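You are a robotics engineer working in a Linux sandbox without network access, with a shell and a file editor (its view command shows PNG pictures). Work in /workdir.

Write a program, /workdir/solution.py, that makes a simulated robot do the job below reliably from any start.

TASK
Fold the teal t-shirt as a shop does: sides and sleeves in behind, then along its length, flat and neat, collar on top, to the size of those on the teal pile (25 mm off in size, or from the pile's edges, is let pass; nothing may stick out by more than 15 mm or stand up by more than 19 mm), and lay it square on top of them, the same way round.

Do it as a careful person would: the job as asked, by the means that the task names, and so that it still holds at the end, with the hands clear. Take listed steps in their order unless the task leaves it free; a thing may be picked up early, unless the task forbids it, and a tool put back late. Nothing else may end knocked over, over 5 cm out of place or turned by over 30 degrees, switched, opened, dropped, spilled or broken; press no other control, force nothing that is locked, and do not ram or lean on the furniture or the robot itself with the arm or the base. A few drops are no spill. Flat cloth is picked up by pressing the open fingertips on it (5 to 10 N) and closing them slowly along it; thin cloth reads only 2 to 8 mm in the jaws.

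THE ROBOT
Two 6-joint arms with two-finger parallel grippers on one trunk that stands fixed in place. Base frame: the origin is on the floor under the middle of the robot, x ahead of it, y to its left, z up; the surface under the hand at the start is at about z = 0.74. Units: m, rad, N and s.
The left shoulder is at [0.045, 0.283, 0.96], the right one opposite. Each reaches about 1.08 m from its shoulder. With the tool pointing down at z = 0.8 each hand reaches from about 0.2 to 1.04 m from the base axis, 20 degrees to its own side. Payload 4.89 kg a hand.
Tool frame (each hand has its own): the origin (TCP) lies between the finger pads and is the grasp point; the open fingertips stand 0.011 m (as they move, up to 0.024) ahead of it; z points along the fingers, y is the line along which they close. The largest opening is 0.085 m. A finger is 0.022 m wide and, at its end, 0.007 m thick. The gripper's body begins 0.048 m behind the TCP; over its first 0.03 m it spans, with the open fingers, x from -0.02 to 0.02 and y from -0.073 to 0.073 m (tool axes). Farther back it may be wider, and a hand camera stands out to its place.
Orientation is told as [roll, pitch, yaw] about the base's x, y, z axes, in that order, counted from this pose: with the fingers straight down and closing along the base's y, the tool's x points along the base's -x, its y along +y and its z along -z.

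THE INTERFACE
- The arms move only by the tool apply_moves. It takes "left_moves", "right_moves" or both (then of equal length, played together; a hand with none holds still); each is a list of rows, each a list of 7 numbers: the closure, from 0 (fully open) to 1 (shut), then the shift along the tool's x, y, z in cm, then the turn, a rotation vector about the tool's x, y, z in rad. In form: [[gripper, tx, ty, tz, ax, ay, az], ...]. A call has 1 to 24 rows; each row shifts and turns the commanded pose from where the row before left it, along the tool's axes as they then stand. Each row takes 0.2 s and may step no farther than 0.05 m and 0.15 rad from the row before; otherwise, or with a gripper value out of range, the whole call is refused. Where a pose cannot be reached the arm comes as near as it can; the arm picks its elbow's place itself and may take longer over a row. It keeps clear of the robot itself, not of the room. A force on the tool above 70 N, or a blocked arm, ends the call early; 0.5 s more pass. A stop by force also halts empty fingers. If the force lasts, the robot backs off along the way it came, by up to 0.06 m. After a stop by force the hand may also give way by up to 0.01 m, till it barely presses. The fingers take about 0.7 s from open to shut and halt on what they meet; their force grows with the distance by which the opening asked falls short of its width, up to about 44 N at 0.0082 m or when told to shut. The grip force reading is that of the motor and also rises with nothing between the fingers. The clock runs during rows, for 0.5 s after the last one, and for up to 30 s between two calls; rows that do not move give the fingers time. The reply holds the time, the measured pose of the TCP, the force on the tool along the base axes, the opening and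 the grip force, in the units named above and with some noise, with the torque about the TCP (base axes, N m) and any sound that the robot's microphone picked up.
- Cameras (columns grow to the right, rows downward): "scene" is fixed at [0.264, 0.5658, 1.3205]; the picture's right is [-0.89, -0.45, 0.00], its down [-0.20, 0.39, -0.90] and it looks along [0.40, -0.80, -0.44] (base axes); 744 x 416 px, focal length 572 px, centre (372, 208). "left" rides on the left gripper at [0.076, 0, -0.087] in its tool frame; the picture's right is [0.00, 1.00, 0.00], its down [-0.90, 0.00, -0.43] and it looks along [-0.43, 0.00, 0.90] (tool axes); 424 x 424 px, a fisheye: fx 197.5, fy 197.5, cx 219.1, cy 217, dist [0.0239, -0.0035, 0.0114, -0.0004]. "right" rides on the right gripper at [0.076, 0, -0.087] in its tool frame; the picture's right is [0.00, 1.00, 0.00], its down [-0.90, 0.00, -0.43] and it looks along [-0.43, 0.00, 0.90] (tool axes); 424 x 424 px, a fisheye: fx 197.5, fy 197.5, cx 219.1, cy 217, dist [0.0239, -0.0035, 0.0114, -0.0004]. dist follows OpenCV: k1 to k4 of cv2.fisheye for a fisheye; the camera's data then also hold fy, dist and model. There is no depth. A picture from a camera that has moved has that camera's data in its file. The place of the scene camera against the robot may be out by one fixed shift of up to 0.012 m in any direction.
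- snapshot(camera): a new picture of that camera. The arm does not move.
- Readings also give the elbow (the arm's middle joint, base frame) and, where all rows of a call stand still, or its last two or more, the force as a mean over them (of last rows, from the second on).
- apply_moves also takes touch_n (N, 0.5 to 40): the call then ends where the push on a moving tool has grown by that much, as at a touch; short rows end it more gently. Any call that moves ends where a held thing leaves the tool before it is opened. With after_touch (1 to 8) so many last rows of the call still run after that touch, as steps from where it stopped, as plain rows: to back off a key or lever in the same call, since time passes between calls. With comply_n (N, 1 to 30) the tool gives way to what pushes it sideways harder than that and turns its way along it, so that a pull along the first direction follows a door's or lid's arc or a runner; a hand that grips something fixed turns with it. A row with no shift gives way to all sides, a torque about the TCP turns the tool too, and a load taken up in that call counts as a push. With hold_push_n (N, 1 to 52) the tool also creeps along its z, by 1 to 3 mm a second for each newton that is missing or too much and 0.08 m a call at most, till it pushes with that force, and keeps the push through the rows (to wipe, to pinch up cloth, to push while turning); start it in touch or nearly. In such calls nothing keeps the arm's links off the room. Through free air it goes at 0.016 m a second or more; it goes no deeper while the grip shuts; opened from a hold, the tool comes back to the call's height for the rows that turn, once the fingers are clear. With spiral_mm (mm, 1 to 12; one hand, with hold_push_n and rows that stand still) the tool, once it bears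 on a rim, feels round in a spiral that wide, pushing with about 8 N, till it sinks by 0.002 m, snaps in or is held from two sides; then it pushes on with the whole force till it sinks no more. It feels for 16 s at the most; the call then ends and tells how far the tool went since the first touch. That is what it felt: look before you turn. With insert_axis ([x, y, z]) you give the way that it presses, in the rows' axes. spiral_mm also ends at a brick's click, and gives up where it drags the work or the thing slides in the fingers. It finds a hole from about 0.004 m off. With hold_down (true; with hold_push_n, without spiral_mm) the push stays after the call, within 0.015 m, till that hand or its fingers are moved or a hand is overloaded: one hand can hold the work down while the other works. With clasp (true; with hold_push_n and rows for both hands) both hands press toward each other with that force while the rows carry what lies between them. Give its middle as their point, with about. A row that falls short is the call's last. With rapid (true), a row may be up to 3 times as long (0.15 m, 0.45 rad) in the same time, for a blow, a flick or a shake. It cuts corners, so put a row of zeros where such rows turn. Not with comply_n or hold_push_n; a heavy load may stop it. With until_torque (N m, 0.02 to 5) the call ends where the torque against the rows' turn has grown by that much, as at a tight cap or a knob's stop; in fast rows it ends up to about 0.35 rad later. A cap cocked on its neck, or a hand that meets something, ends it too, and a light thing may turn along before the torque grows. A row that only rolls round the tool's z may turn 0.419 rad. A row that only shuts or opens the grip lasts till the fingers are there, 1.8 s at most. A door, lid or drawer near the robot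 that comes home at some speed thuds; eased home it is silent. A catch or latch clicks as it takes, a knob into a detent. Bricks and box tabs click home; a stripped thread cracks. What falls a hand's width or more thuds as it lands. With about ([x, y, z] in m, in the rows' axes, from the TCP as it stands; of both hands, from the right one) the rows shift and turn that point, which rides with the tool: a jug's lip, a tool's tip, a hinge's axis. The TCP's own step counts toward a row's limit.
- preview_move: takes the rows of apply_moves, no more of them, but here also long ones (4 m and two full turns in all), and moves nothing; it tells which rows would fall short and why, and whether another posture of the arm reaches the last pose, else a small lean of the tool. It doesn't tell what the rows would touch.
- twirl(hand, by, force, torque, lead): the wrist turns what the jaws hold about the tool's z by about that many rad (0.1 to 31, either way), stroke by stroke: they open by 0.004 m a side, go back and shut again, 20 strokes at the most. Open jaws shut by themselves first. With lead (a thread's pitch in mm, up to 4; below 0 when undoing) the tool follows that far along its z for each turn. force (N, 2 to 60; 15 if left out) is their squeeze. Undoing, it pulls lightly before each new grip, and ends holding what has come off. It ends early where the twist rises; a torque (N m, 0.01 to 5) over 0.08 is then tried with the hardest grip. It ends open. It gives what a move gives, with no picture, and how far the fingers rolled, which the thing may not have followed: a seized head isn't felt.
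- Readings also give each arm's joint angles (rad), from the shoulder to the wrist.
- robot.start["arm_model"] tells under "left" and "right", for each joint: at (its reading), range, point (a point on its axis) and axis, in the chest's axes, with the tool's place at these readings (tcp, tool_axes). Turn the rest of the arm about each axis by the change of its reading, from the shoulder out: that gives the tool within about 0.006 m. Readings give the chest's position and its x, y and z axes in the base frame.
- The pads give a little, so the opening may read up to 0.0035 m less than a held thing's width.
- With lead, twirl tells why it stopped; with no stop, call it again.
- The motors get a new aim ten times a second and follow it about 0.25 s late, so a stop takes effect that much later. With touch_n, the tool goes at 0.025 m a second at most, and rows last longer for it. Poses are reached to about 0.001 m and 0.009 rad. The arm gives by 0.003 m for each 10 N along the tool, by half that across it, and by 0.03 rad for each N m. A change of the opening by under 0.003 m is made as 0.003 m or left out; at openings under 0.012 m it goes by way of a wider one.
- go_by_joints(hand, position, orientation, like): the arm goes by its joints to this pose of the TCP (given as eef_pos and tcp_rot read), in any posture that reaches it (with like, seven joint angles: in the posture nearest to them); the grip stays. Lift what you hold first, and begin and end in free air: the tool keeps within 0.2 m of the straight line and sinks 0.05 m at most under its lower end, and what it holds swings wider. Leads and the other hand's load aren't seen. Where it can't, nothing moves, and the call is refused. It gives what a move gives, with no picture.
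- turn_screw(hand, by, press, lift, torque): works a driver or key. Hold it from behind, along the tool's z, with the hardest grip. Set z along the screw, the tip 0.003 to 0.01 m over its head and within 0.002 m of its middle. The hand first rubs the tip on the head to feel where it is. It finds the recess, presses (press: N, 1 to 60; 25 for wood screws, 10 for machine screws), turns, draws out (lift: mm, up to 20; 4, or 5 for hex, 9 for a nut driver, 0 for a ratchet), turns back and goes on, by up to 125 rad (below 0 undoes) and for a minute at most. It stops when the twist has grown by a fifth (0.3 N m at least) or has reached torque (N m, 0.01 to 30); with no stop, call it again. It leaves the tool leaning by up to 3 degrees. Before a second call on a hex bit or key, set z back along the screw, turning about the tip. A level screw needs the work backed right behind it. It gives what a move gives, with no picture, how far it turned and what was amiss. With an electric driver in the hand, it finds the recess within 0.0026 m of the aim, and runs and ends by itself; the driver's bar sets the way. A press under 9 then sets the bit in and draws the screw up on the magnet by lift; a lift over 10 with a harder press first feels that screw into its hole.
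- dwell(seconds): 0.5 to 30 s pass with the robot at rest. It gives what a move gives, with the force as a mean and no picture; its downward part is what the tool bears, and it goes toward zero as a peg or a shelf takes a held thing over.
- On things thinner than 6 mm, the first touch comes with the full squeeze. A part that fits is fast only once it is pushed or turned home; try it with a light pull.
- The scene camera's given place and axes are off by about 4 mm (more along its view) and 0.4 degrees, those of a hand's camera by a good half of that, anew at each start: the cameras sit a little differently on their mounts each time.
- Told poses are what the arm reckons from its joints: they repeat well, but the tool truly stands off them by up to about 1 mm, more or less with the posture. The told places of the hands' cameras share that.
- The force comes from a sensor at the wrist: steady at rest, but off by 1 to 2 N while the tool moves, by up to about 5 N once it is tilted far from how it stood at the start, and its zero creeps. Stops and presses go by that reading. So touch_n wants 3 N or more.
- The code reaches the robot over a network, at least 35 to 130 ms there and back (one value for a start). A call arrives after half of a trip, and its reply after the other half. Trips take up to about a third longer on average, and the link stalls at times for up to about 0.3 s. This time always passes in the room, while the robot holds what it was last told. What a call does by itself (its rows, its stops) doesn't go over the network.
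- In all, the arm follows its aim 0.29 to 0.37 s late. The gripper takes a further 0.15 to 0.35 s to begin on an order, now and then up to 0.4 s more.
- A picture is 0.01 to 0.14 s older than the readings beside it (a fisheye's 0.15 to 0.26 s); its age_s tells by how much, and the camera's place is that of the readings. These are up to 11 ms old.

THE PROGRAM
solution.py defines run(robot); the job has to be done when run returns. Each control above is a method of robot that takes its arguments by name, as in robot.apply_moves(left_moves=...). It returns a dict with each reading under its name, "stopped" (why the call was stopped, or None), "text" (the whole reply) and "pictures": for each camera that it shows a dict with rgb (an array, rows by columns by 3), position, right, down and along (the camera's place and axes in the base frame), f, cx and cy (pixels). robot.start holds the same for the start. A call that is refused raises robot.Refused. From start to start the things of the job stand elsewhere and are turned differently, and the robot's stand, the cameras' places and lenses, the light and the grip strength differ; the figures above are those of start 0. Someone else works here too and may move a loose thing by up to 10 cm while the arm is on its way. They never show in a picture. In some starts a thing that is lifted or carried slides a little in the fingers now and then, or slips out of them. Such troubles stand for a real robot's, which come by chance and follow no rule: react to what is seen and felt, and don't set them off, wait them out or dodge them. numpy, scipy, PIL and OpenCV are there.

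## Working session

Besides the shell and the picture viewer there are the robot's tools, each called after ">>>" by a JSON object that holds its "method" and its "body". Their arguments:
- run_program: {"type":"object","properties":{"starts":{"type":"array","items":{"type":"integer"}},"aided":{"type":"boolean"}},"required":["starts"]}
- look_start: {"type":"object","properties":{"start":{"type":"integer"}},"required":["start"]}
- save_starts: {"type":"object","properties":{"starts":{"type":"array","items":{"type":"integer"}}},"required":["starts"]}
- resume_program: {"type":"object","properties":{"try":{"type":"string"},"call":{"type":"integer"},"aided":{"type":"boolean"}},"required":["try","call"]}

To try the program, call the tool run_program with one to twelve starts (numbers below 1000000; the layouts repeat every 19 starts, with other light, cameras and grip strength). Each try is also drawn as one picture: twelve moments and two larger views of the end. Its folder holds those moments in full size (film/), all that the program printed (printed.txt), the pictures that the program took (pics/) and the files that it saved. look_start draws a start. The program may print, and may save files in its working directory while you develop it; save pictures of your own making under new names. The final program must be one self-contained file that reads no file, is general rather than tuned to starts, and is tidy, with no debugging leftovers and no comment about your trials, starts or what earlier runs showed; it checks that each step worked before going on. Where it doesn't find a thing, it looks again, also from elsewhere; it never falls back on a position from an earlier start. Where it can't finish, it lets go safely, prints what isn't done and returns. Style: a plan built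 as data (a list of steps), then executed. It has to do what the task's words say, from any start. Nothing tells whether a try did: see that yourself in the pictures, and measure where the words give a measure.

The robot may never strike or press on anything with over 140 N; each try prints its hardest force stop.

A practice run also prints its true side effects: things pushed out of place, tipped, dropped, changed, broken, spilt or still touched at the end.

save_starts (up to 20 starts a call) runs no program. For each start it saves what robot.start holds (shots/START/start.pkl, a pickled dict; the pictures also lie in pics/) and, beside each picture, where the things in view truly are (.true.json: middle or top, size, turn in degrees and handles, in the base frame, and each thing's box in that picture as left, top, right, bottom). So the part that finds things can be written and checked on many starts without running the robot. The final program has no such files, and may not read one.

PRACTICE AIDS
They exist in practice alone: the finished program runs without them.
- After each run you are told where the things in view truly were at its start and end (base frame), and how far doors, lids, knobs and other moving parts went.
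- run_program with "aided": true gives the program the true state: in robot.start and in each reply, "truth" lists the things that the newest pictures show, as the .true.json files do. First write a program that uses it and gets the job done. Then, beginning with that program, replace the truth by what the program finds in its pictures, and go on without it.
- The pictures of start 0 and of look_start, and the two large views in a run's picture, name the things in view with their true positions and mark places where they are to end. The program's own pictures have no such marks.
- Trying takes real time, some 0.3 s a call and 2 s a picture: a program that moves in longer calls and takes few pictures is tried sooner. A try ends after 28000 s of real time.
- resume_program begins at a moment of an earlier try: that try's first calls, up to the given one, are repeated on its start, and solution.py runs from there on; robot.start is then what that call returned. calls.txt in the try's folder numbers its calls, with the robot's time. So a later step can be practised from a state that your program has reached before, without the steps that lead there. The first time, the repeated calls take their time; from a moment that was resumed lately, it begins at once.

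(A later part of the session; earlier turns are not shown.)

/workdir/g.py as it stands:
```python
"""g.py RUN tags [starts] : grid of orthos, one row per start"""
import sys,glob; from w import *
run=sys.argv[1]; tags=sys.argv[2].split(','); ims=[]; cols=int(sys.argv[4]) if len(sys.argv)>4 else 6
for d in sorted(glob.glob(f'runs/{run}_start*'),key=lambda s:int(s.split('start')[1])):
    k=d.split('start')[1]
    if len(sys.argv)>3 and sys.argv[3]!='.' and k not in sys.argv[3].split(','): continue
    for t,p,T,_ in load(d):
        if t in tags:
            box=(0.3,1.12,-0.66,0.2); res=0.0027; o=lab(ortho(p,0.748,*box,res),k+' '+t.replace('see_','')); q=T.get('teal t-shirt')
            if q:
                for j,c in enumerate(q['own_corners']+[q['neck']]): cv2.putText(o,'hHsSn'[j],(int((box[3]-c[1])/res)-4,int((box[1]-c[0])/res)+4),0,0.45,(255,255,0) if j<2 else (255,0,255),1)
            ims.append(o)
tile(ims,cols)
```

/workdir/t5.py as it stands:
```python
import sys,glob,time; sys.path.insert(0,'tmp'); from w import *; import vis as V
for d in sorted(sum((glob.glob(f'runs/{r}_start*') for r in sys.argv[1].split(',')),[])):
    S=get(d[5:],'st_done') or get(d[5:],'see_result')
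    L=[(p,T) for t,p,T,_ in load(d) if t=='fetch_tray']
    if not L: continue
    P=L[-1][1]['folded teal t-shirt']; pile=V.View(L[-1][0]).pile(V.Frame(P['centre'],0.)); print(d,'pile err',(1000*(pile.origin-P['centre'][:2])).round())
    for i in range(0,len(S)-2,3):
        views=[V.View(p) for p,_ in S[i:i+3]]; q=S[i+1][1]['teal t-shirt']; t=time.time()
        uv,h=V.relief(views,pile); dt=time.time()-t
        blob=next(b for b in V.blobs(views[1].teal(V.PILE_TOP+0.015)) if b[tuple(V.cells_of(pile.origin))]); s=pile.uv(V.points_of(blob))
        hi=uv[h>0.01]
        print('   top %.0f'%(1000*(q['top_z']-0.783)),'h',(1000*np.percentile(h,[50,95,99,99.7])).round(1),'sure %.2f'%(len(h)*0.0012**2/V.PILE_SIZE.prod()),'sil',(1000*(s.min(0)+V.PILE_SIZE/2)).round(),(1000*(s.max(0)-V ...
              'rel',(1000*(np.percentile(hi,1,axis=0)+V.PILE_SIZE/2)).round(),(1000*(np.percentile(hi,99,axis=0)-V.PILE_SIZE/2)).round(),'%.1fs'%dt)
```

View /workdir/tmp/a.png

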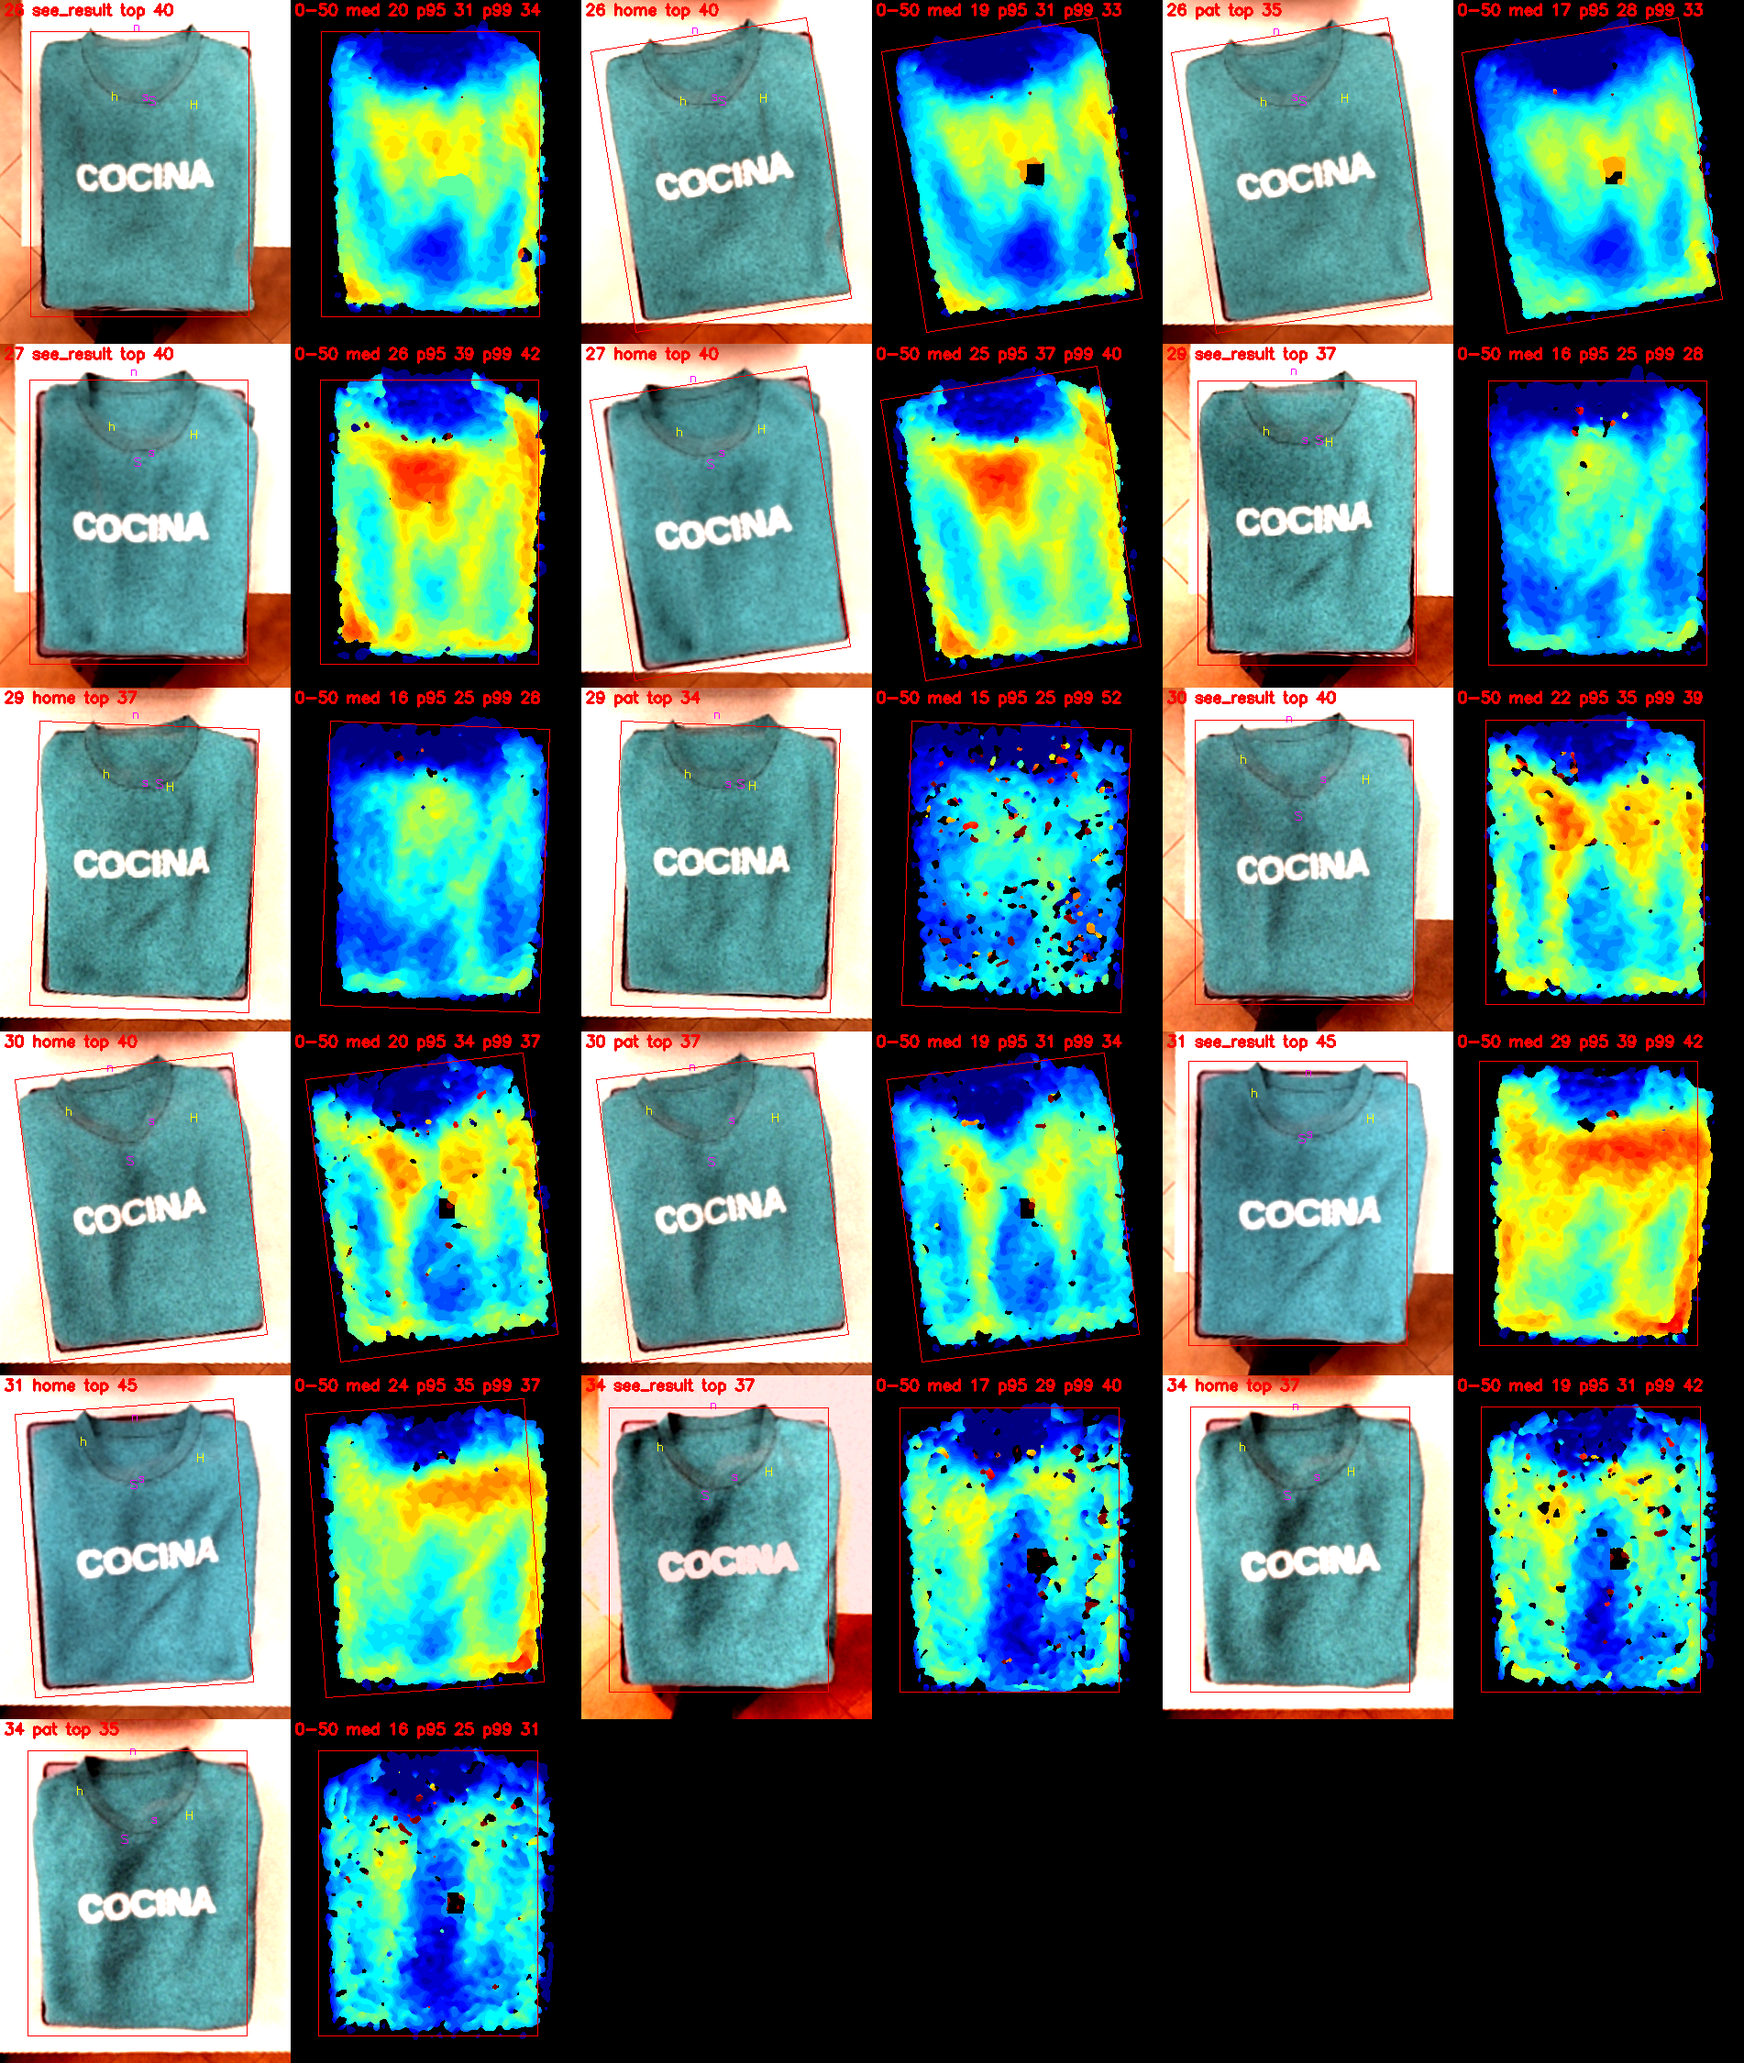

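```bash
cd /workdir; sed -n '/STEP return_basket/,$p' runs/029_start30/log.txt | cut -c1-260; sed -n '/STEP see_flat/,/STEP see_strip/p' runs/029_start31/log.txt | cut -c1-220; sed -i "s/S=get(d\[5:\],'st_done') or get(d\[5:\],'see_result')/S=(get(d[5:],'st_done') or get(d[5:],'see_result'))/; s/pile(V.Frame(P\['centre'\],0.))/pile(V.Frame(P['centre'],0.),V.PILE_TOP)/" t5.py; python3 t5.py 029; python3 g.py 029 see_sleeves,see_hem,see_flat,see_first_side,see_strip . 5
```

```text
[2457] STEP return_basket 263.8
[2459] 265.7 dt 1.9 ('l', [0.5, 0.4, 1.09], [0.1, -0.4, -0.4], 0.0851) ('r', [0.907, -0.735, 0.99], [0.1, -0.2, 0.6], 0.0851) 
[2460]   SNAP return_basket right [[0.763, -0.687, 0.791], [0.754, -0.852, 0.79], [0.751, -0.796, 0.791], [0.696, -0.769, 0.791]] [0.821, -0.743, 0.785] 0.82
[2462] 267.5 dt 1.8 ('r', [0.907, -0.737, 0.833], [-0.1, -0.3, 0.2], 0.0451) 
[2463] 269.1 dt 1.6 ('r', [0.907, -0.737, 0.81], [0.6, -0.5, 0.7], 0.0451) 
[2465] 270.8 dt 1.7 ('r', [0.907, -0.737, 0.788], [0.2, 0.5, 0.4], 0.0038) 
[2470] 273.9 dt 3.1 ('r', [0.566, -0.131, 0.786], [0.3, -1.2, 0.4], 0.0038) 
[2472] 275.6 dt 1.7 ('r', [0.566, -0.131, 0.9], [0.3, -0.4, -0.3], 0.0448) 
[2473] 276.8 dt 1.2 ('l', [0.5, 0.4, 1.09], [-0.2, 0.1, -0.5], 0.0851) ('r', [0.566, -0.131, 0.99], [0.2, -0.3, -0.4], 0.0847) 
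[2474]   SNAP return_basket right [[0.763, -0.687, 0.791], [0.754, -0.852, 0.79], [0.751, -0.796, 0.791], [0.696, -0.769, 0.791]] [0.821, -0.743, 0.785] 0.82
[2474] SETBACK the basket is not where it should be
[2474]   seen pile [0.651, -0.783, 0.152] basket [0.66, -0.024, -0.019] truth [('laundr', [0.667, -0.024, 0.782], -91.0)]
[2475] 278.6 dt 1.8 ('l', [0.5, 0.4, 1.09], [0.6, 0.1, -0.1], 0.0451) 
[2477] 280.5 dt 1.9 ('r', [0.567, -0.13, 0.991], [0.2, -0.2, -0.3], 0.0448) 
[2477] STEP return_basket 280.5
[2478] 281.8 dt 1.3 ('l', [0.5, 0.4, 1.09], [0.4, 0.1, -0.2], 0.0851) ('r', [0.608, -0.131, 0.99], [0.2, -0.5, 0.5], 0.0847) 
[2479]   SNAP return_basket right [[0.763, -0.687, 0.791], [0.754, -0.852, 0.79], [0.751, -0.796, 0.791], [0.696, -0.769, 0.791]] [0.821, -0.743, 0.785] 0.82
[2480] 283.1 dt 1.3 ('r', [0.611, -0.131, 0.833], [0.0, -0.5, 0.8], 0.0448) 
[2482] 284.7 dt 1.6 ('r', [0.611, -0.131, 0.81], [-0.2, -0.5, 0.5], 0.0448) 
[2484] 286.4 dt 1.7 ('r', [0.611, -0.131, 0.788], [0.9, -0.4, 0.4], 0.0038) 
[2486] 287.7 dt 1.3 ('r', [0.566, -0.131, 0.786], [1.3, -0.7, 4.4], 0.0038) 
[2488] 289.6 dt 1.9 ('r', [0.566, -0.131, 0.9], [0.1, -0.5, -0.1], 0.0448) 
[2490] 290.9 dt 1.3 ('l', [0.5, 0.4, 1.09], [0.4, 0.2, -0.5], 0.0851) ('r', [0.566, -0.131, 0.99], [0.3, -0.1, -0.3], 0.0847) 
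[2491]   SNAP return_basket right [[0.763, -0.687, 0.791], [0.754, -0.852, 0.79], [0.751, -0.796, 0.791], [0.696, -0.769, 0.791]] [0.821, -0.743, 0.785] 0.82
[2491]   seen pile [0.651, -0.783, 0.152] basket [0.617, -0.02, 0.001] truth [('laundr', [0.621, -0.023, 0.782], -91.0)]
[2491] STEP clear_hands 290.9
[2493] 293.1 dt 2.2 ('l', [0.5, 0.4, 1.09], [0.6, 0.1, -0.9], 0.0851) ('r', [0.62, -0.45, 1.2], [0.0, 0.1, -0.2], 0.0847) 
[1792] STEP see_flat 134.7
[1801] 137.1 dt 2.4 ('l', [0.5, 0.4, 1.09], [0.1, -1.1, 0.0], 0.0853) ('r', [0.68, -0.2, 1.23], [-0.8, 0.2, 0.5], 0.0853) 
[1803]   SNAP see_flat right [[1.064, -0.402, 0.757], [1.037, 0.042, 0.752], [0.488, 0.073, 0.745], [0.492, -0.445, 0.742]] [0.397, -0.177, 0.742] 0.769
[1803]   fit 0.88 [1.057, -0.185] 3.14
[1803]   edge misfit 0.002 [1.057, -0.185] 3.149
[1803] STEP tuck_first_side 137.1
[1803]   preview refused
[1804]   preview refused
[1817] 140.3 dt 3.2 ('l', [0.41, -0.083, 0.745], [2.6, 0.1, 3.6], 0.0452) ('r', [1.042, -0.069, 0.745], [-2.8, -0.1, 6.8], 0.0455) 
[1878] 147.2 dt 6.9 ('l', [0.41, -0.083, 0.744], [5.8, 0.0, 6.8], 0.0045) ('r', [1.042, -0.069, 0.745], [-1.9, -1.3, 7.0], 0.0047) 
[1966] 156.6 dt 9.4 ('l', [0.985, 0.091, 0.757], [-0.9, 0.1, 1.9], 0.0025) ('r', [0.985, -0.541, 0.757], [-0.5, 0.8, 0.6], 0.0045) 
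[1976] 157.9 dt 1.3 ('l', [0.985, 0.091, 0.757], [-0.3, 0.8, 1.3], 0.0253) ('r', [0.985, -0.541, 0.757], [0.1, -0.2, 0.4], 0.0255) 
[1984] 159.5 dt 1.6 ('l', [0.979, 0.093, 0.816], [0.0, 0.6, 1.2], 0.0253) ('r', [0.983, -0.541, 0.817], [0.1, -0.3, -0.1], 0.0255) 
[1984] STEP see_first_side 159.5
[1986] 161.8 dt 2.3 ('l', [0.5, 0.4, 1.09], [-0.1, -0.7, 0.0], 0.0853) ('r', [0.85, -0.22, 1.17], [-0.5, -0.4, 0.9], 0.0853) 
[1988]   SNAP see_first_side right [[0.661, -0.553, 0.753], [0.908, -0.534, 0.741], [0.813, -0.006, 0.741], [0.546, -0.01, 0.741]] [0.911, 0.108, 0.742] 0.77
[1988]   edge misfit 0.004 [1.018, -0.216] 1.516
[1988] STEP tuck_second_side 161.8
[1996] 164.7 dt 2.9 ('l', [0.782, 0.08, 0.74], [0.1, -1.3, 5.4], 0.0455) ('r', [0.748, -0.538, 0.74], [-1.8, 0.1, 6.7], 0.0455) 
[2031] 168.7 dt 4.0 ('l', [0.782, 0.08, 0.739], [0.0, -0.9, 6.9], 0.0035) ('r', [0.748, -0.538, 0.74], [0.2, -0.1, 7.9], 0.0035) 
[2075] 173.3 dt 4.6 ('l', [0.777, 0.084, 0.757], [0.2, 0.5, 1.2], 0.0035) ('r', [0.743, -0.542, 0.757], [-0.3, -0.2, 0.5], 0.0032) 
[2090] 174.9 dt 1.6 ('l', [0.777, 0.084, 0.757], [0.0, 1.0, 1.4], 0.0255) ('r', [0.743, -0.542, 0.757], [-0.4, -0.3, 0.6], 0.0253) 
[2100] 176.2 dt 1.3 ('l', [0.77, 0.085, 0.816], [-0.2, 0.7, 0.7], 0.0255) ('r', [0.736, -0.542, 0.816], [-1.0, -0.7, -0.2], 0.0253) 
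[2100] STEP see_strip 176.2
runs/029_start26 pile err [ 0. -5.]
   top 40 h [21.  31.5 34.5 69. ] sure 0.89 sil [ 9. -4.] [ 9. -8.] rel [15.  7.] [-31. -14.] 2.9s
runs/029_start27 pile err [ 2. -5.]
   top 40 h [27.  37.5 41.2 42. ] sure 0.88 sil [ 6. -7.] [10. -5.] rel [15.  9.] [-13. -19.] 2.6s
runs/029_start29 pile err [ 5. -4.]
   top 37 h [16.5 25.5 27.  28.5] sure 0.88 sil [8. 6.] [8. 2.] rel [18. 13.] [-40. -14.] 2.9s
runs/029_start30 pile err [ 1. -3.]
   top 40 h [22.5 34.5 39.  69. ] sure 0.88 sil [ 7. -6.] [7. 2.] rel [18.  9.] [-30.  -8.] 2.9s
runs/029_start31 pile err [ 3. -6.]
   top 45 h [30.  39.  42.  43.5] sure 0.87 sil [ -1. -20.] [-5. -6.] rel [15. -3.] [-25. -19.] 2.1s
runs/029_start34 pile err [-0. -5.]
   top 37 h [18.  28.5 30.  51. ] sure 0.89 sil [  1. -13.] [3. 2.] rel [9. 2.] [-30.  -9.] 2.0s
```

View /workdir/tmp/a.png

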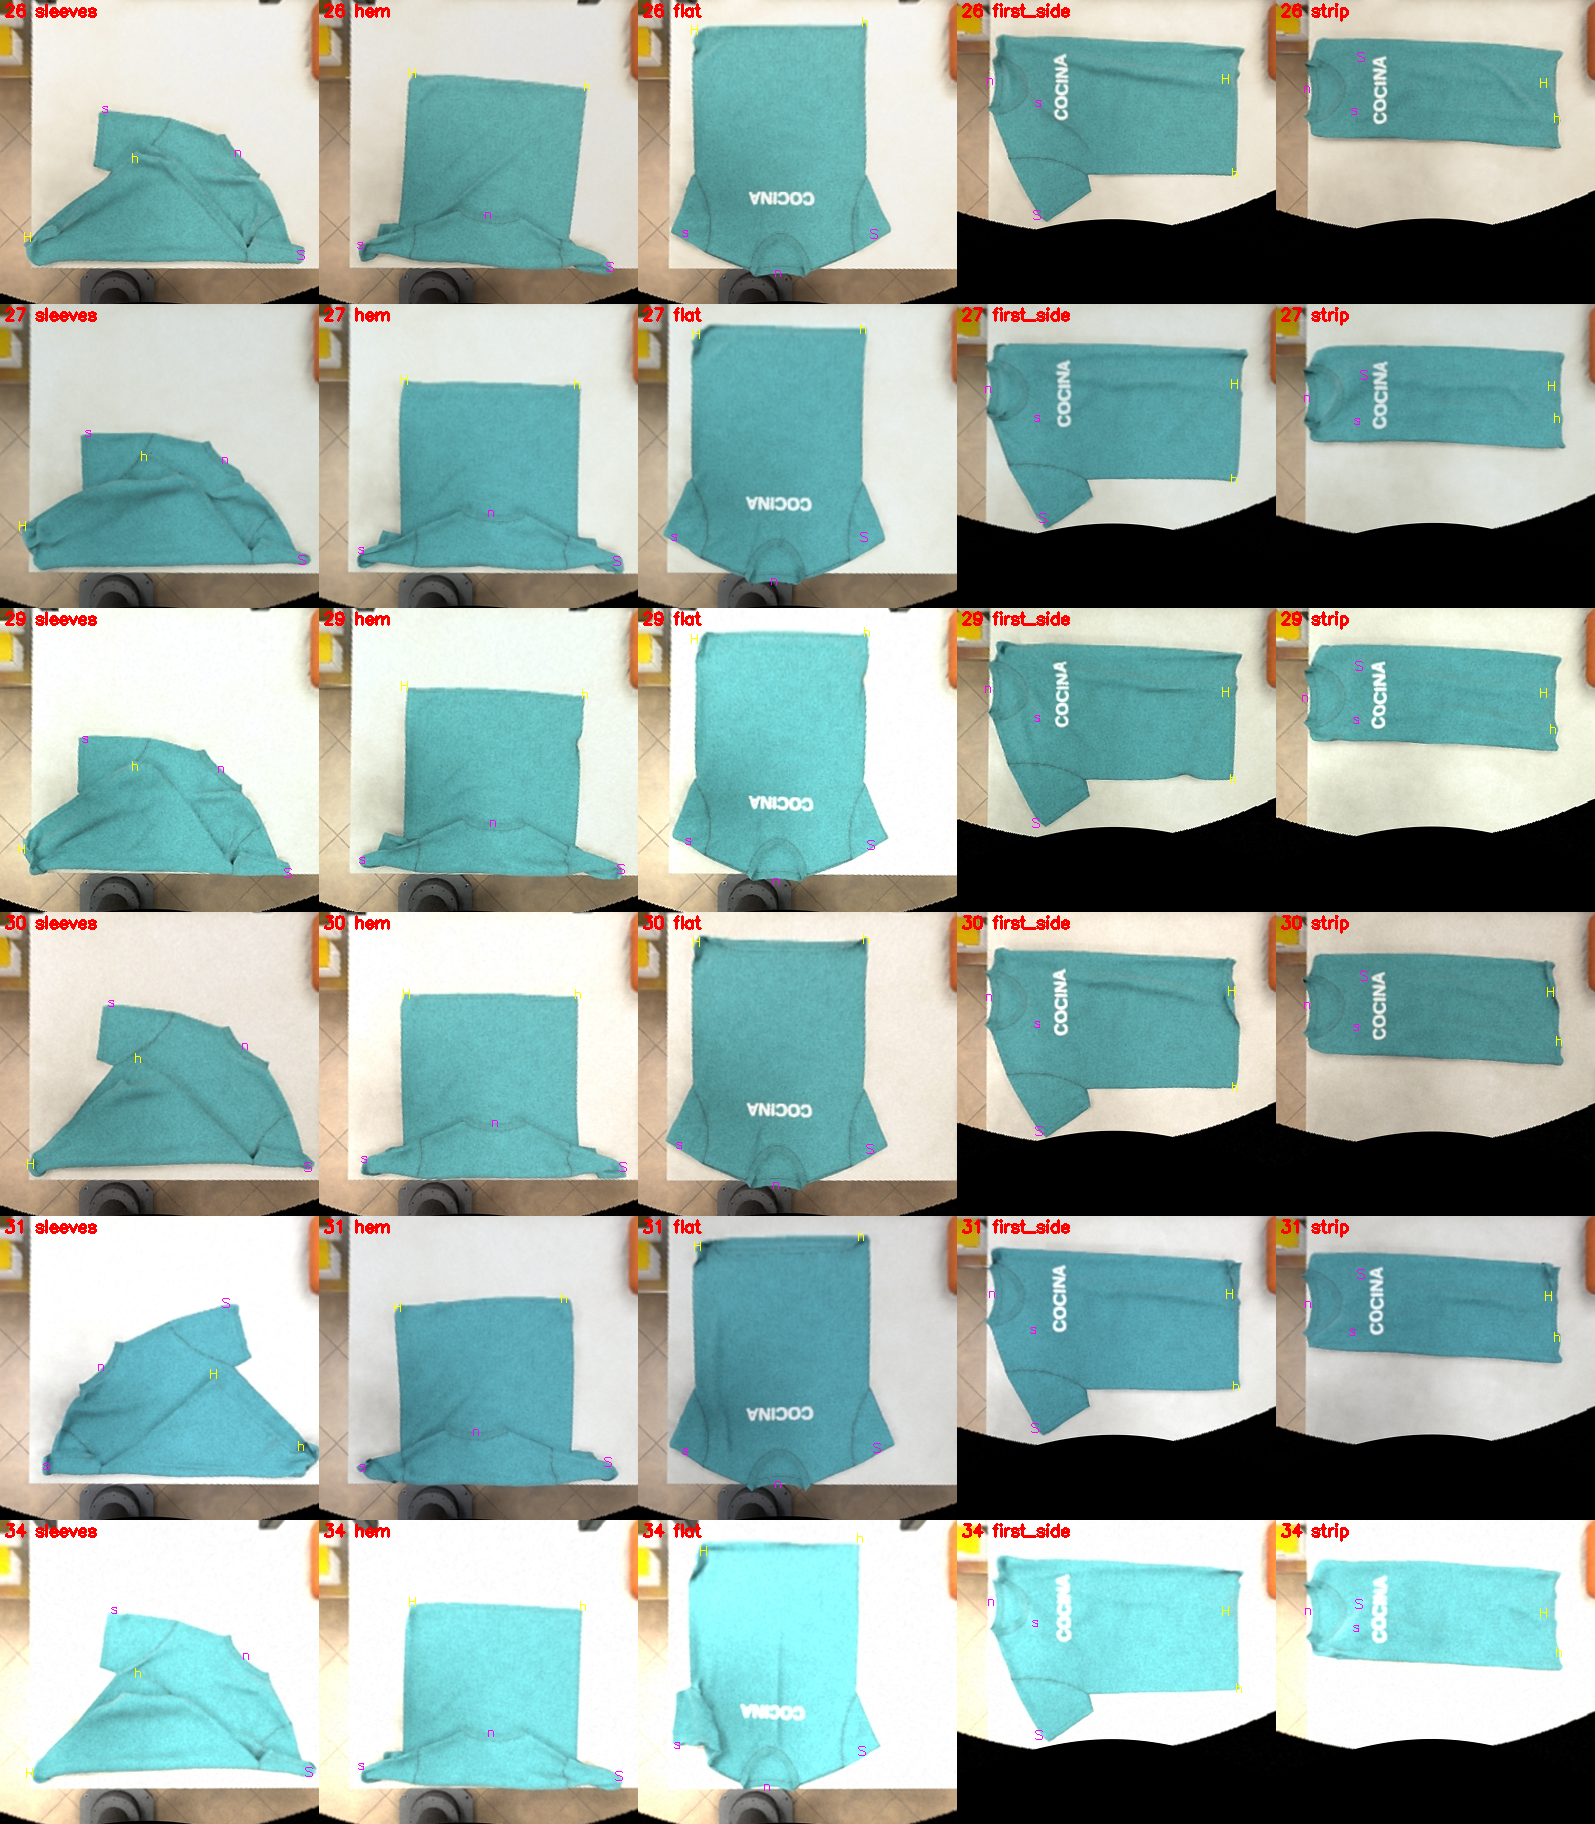

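```bash
cd /workdir; cat mk; wc -l fin/*.py; cat fin/a_geom.py fin/b_arms.py
```

```text
#!/bin/bash
cd /workdir; cat fin/a_geom.py fin/b_arms.py fin/c_sight.py > tmp/vis.py; cat tmp/vis.py fin/d_job.py > solution.py
[ -n "$1" ] && cat fin/dev.py fin/$1.py >> solution.py
python3 -c "import ast;ast.parse(open('solution.py').read())"
   85 fin/a_geom.py
  236 fin/b_arms.py
  232 fin/c_sight.py
  445 fin/d_job.py
   81 fin/dev.py
   24 fin/x1.py
   22 fin/x2.py
 1125 total
"""Folds the teal t-shirt as a shop does and lays it on the teal pile.

The shirt is taken from the basket, shaken out with both hands and laid flat, face up.  Each side
is tucked in behind by lifting the shirt along the fold and laying it down again.  The strip is
then lifted across its length and laid on the pile.  The basket and the tray under the pile are
slid about to make room and to bring the pile within reach of both hands, and are put back.
"""
from collections import namedtuple
from itertools import combinations

import cv2
import numpy as np
from scipy.spatial.transform import Rotation

HANDS = ("left", "right")
OTHER = {"left": "right", "right": "left"}
SIDE = {"left": 1.0, "right": -1.0}
UP = np.array([0.0, 0.0, 1.0])
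FINGERS_DOWN = np.diag([-1.0, 1.0, -1.0])
OPEN = 0.085
STIFFNESS = 2700.0

TABLE = 0.74
TABLE_NEAR, TABLE_LEFT = 0.39, 0.125
TRAY_SIZE = np.array([0.402, 0.315])
PILE_SIZE, PILE_TOP = np.array([0.372, 0.286]), TABLE + 0.043
BASKET_SIZE, BASKET_TOP = np.array([0.29, 0.22]), TABLE + 0.085


class Setback(Exception):
    """A step did not work."""


def expect(condition, complaint):
    if not condition:
        raise Setback(complaint)


# ---------------------------------------------------------------- geometry

def norm(v):
    return np.linalg.norm(v, axis=-1)


def unit(v):
    return np.asarray(v, float) / (norm(v) + 1e-12)


def heading(angle):
    return np.array([np.cos(angle), np.sin(angle)])


def angle_of(v):
    return float(np.arctan2(v[1], v[0]))


def left_of(v):
    return np.array([-v[1], v[0]])


def wrap(angle, period=2 * np.pi):
    return (angle + period / 2) % period - period / 2


def at(xy, z):
    return np.array([xy[0], xy[1], z], float)


class Frame:
    """A place and a heading on the table: u runs along the heading, v to its left."""

    def __init__(self, origin, angle):
        self.origin, self.angle = np.asarray(origin, float)[:2], float(angle)
        self.axes = np.stack([heading(angle), left_of(heading(angle))])

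    def xy(self, uv):
        return self.origin + np.asarray(uv, float) @ self.axes

    def uv(self, xy):
        return (np.asarray(xy, float)[..., :2] - self.origin) @ self.axes.T

    def near(self, other, distance, angle):
        return norm(self.origin - other.origin) < distance and abs(wrap(self.angle - other.angle)) < angle


# ---------------------------------------------------------------- arms

def tool(yaw, lean=(0.0, 0.0)):
    """Fingers down and turned by yaw, then leant so that they point along the level vector `lean` (rad)."""
    return (Rotation.from_rotvec(-at(left_of(lean), 0.0)) * Rotation.from_rotvec(yaw * UP)).as_matrix() @ FINGERS_DOWN


def tip_ahead(gap):
    """How far the fingertips, which swing on links, stand ahead of the TCP at this opening."""
    return np.sqrt(0.0572 ** 2 - (gap / 2 - 0.0053) ** 2) - 0.0332


# Where a hand is to be at the end of a leg: the place of its fingertips, their gap, its yaw and its
# lean.  What is left out stays as it is; unless `exact`, the hand leans further if the reach needs it.
To = namedtuple("To", "tip gap yaw lean exact", defaults=(None, None, None, (0.0, 0.0), False))


class Arm:
    """One arm: its commanded pose and what it can reach."""

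    def __init__(self, name, start):
        model = start["arm_model"][name]
        joints = np.array(model["point"]) + start["chest position"]
        tcp = np.array(model["tcp"]) + start["chest position"]
        normal = unit(model["axis"][1])
        flat = joints - np.outer(joints @ normal, normal)
        self.name = name
        self.base = joints[0]
        self.span = norm(flat[3] - flat[1]) + norm(flat[4] - flat[3])
        self.offset = (joints[5] - joints[0]) @ normal
        self.wrist = abs((joints[6] - joints[5]) @ model["axis"][5])
        self.hand = abs((tcp - joints[5]) @ model["axis"][6])
        self.gap, self.yaw = OPEN, 0.0
        self.sync(start)

    def sync(self, reading):
        self.pos = np.array(reading[self.name + "_eef_pos"], float)
        turn = Rotation.from_euler("xyz", reading[self.name + "_tcp_rot"])
        self.rot = turn.as_matrix() @ FINGERS_DOWN
        self.yaw += wrap(2 * np.arctan2(*turn.as_quat()[2:]) - self.yaw)

    @property
    def tip(self):
        return self.pos + tip_ahead(self.gap) * self.rot[:, 2]

    @property
    def lean(self):
        return unit(self.rot[:2, 2]) * np.arccos(np.clip(-self.rot[2, 2], -1.0, 1.0))

    def shifted(self, by, gap=None):
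        return To(self.tip + by, gap, self.yaw, self.lean, True)

    def bearing(self, point):
        return angle_of(np.asarray(point)[:2] - self.base[:2])

    def slack(self, tip, rot):
        """By how much the arm is longer than this pose needs."""
        centre = tip - (self.hand + 0.02) * rot[:, 2] - self.base
        plane = angle_of(centre) - np.arcsin(np.clip(self.offset / norm(centre[:2]), -1.0, 1.0))
        normal = at(left_of(heading(plane)), 0.0)
        return self.span - norm(centre - self.offset * normal - self.wrist * unit(np.cross(rot[:, 2], normal)))

    def within_reach(self, tip, yaw, lean):
        """The tool with the least further lean that reaches this place with ease."""
        options = []
        for more in np.arange(0.0, 1.9, 0.05):
            rot = tool(yaw, np.asarray(lean) + more * heading(self.bearing(tip)))
            options.append((self.slack(tip, rot), rot))
            if options[-1][0] > 0.016:
                break
        return max(options, key=lambda option: option[0])[1]

    def level(self, point, closing):
        """Yaw and lean that set both fingertips on the table, closing along `closing` as nearly as the reach allows."""
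        bearing = self.bearing(point)
        wanted = bearing + wrap(angle_of(closing) - np.pi / 2 - bearing, np.pi)
        options = [(lean + abs(yaw - wanted) / 2, yaw, lean)
                   for yaw in np.linspace(wanted, bearing, 6) for lean in np.arange(0.0, 0.76, 0.05)]
        for _, yaw, lean in sorted(options):
            if self.slack(at(point, TABLE), tool(yaw, lean * heading(yaw))) > 0.008:
                return yaw, lean
        return bearing, 0.75

    def lean_for(self, point, yaw, wanted=0.0):
        """The lean about the closing line, nearest to the wanted one, that lets the fingertips reach the table here."""
        sign = np.sign(np.cos(yaw - self.bearing(point)))
        leans = wanted + sign * np.arange(0.0, 0.7, 0.05)
        return next((lean for lean in leans if self.slack(at(point, TABLE), tool(yaw, lean * heading(yaw))) > 0.008),
                    leans[-1])

    def aim(self, to):
        """Takes this aim as the commanded pose."""
        self.gap = self.gap if to.gap is None else to.gap
        if to.tip is not None:
            tip = np.asarray(to.tip, float)
            self.yaw = self.yaw if to.yaw is None else to.yaw
            self.rot = tool(self.yaw, to.lean) if to.exact else self.within_reach(tip, self.yaw, to.lean)
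            self.pos = tip - tip_ahead(self.gap) * self.rot[:, 2]


class Rig:
    """Both arms.  A leg is a dict with a `To` for each hand that moves, and with `step` (m a row) or `rows`."""

    def __init__(self, robot):
        self.robot = robot
        self.reading = robot.start
        self.arms = {name: Arm(name, robot.start) for name in HANDS}

    def rows(self, leg, whole=False):
        starts, count = {}, leg.get("rows", 1)
        for name, arm in self.arms.items():
            pos, rot = arm.pos, arm.rot
            arm.aim(leg.get(name, To()))
            shift, turn = arm.pos - pos, Rotation.from_matrix(rot.T @ arm.rot).as_rotvec()
            starts[name] = rot, shift, turn
            count = max(count, int(np.ceil(max(norm(shift) / leg.get("step", 0.13), norm(turn) / 0.4) - 1e-6)))
        count = 1 if whole else count
        rows = {}
        for name, (rot, shift, turn) in starts.items():
            axes = rot @ Rotation.from_rotvec(np.outer(np.arange(count) / count, turn)).as_matrix()
            closure = float(np.clip(1 - self.arms[name].gap / OPEN, 0.0, 1.0))
            rows[name] = [[closure, *(100 * shift @ a / count).tolist(), *(turn / count).tolist()] for a in axes]
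        return rows

    def play(self, *legs, **options):
        """Plays the legs in as few calls as possible; tells whether the hands got to their end."""
        used = [name for name in HANDS if any(name in leg for leg in legs)]
        parts = [self.rows(leg) for leg in legs]
        rows = {name: [row for part in parts for row in part[name]] for name in used}
        arrived = True
        for first in range(0, len(rows[used[0]]), 24):
            batch = {name + "_moves": rows[name][first:first + 24] for name in used}
            sizes = np.concatenate(list(batch.values()))
            rapid = bool(norm(sizes[:, 1:4]).max() > 4.95 or norm(sizes[:, 4:]).max() > 0.149)
            self.reading = self.robot.apply_moves(**batch, **options, **({"rapid": True} if rapid else {}))
            arrived = not self.reading["stopped"] and "out of reach" not in self.reading["text"]
            if not arrived:
                break
        arrived = arrived and all(norm(self.reading[name + "_eef_pos"] - self.arms[name].pos) < 0.015 for name in used)
        if not arrived:
            for name in used:
                self.arms[name].sync(self.reading)
        return arrived

    def move(self, *legs, **options):
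        expect(self.play(*legs, **options), "a move was stopped or fell short")

    def reaches(self, *legs):
        """Whether the arms could play the legs, clear of each other."""
        kept = {name: dict(vars(arm)) for name, arm in self.arms.items()}
        parts = [self.rows(leg, whole=True) for leg in legs]
        for name, arm in self.arms.items():
            vars(arm).update(kept[name])
        reply = self.robot.preview_move(**{name + "_moves": [part[name][0] for part in parts] for name in HANDS})
        return "fall short" not in reply["text"]

    def holds(self, name, thickness=0.0007):
        return self.arms[name].gap == 0.0 and self.reading[name + "_finger_gap"] > thickness

    def carry(self, *legs):
        """Moves, and checks that each shut hand still holds its thing."""
        self.move(*legs)
        expect(all(self.holds(name) for name in HANDS if self.arms[name].gap == 0.0), "a hand lost its hold")

    def look(self, name, *legs):
        """Plays the legs, comes to rest and takes a picture with that hand's camera."""
        self.move(*legs, {name: To(), "rows": 2})
        for arm in self.arms.values():
            arm.sync(self.reading)
        return View(self.robot.snapshot(camera=name)["pictures"][name])

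    def pinch(self, spots, gap=0.05, press=8.0, floor=TABLE, feel=False):
        """Presses the open fingertips on the cloth and shuts them slowly along it.

        `spots` gives for each hand a point and a list of (yaw, lean), best first.  With `feel` the
        hand feels its way down, for cloth that lies in a bunch.
        """
        def leg(above, opening=gap, before=gap):
            ahead = tip_ahead(opening) - tip_ahead(before)
            return {name: To(tips[name] + above * UP + ahead * tool(yaw, lean * heading(yaw))[:, 2], opening,
                             yaw, lean * heading(yaw), above < 0.05) for name, (yaw, lean) in ways.items()}

        for choice in range(max(len(options) for _, options in spots.values())):
            ways = {name: options[min(choice, len(options) - 1)] for name, (_, options) in spots.items()}
            tips = {name: at(spots[name][0], floor + 0.009 * np.sin(abs(lean))) for name, (_, lean) in ways.items()}
            if self.reaches(leg(0.08), leg(0.04), leg(0.0)):
                break
        else:
            raise Setback("the cloth lies out of reach")
        if feel:
            self.move(leg(0.08), leg(0.04))
            self.play(leg(0.0) | {"step": 0.01}, touch_n=6.0)
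        else:
            self.move(leg(0.08), leg(0.015), leg(0.0), {name: To() for name in spots} | {"rows": 2})
        for name in spots:
            excess = self.reading[name + "_force"][2] - press
            tips[name] = self.arms[name].tip + np.clip(excess / STIFFNESS, -0.003, 0.008) * UP
        openings = np.linspace(gap, 0.0, int(gap / 0.012) + 1)
        self.play(*(leg(0.0, opening, before) for opening, before in zip(openings, [gap, *openings])))
        expect(all(self.holds(name) for name in spots), "a pinch took no cloth")

    def let_go(self, brush=(0.0, 0.0, 0.0)):
        """Opens both hands a little, brushes the gripped ridge over, and draws them up out of the cloth."""
        self.move(dict.fromkeys(HANDS, To(gap=0.025)))
        self.move(*({name: arm.shifted(brush + out * (2 * UP - arm.rot[:, 2])) for name, arm in self.arms.items()}
                    | {"step": 0.03} for out in (0.0, 0.02)))


class Bar:
    """Both hands as the ends of a bar.  At angle 0 it lies across the table with the left hand on the left."""

    def __init__(self, rig):
        self.rig = rig
        left, right = (rig.arms[name].tip for name in HANDS)
        self.centre = (left + right)[:2] / 2
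        self.width = norm(left - right)
        self.angle = wrap(angle_of(left - right) - np.pi / 2)
        self.twist = {name: rig.arms[name].yaw - self.angle for name in HANDS}
        self.leans = {name: Frame((0.0, 0.0), self.angle).uv(rig.arms[name].lean) for name in HANDS}

    def to(self, centre, z, angle=0.0, lean=0.0, keep=0.0, inward=0.0, step=0.05):
        """A leg.  The hands `keep` a share of the lean that they gripped with, and lean ahead and `inward`."""
        frame = Frame(centre, angle)
        return {name: To(at(frame.xy((0.0, SIDE[name] * self.width / 2)), z), None, angle + self.twist[name],
                         (keep * self.leans[name] + (lean, -SIDE[name] * inward)) @ frame.axes)
                for name in HANDS} | {"step": step}

    def stretch(self, most, ease):
        """Draws the hands apart till the cloth pulls; from then on they keep `ease` closer than that."""
        left, right = (self.rig.arms[name] for name in HANDS)
        apart = unit(left.tip - right.tip) * most / 2
        self.rig.play({"left": left.shifted(apart), "right": right.shifted(-apart), "step": 0.01}, touch_n=4.0)
        expect(all(self.rig.holds(name) for name in HANDS), "a hand lost its hold")
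        self.width = norm(left.tip - right.tip) - ease
```

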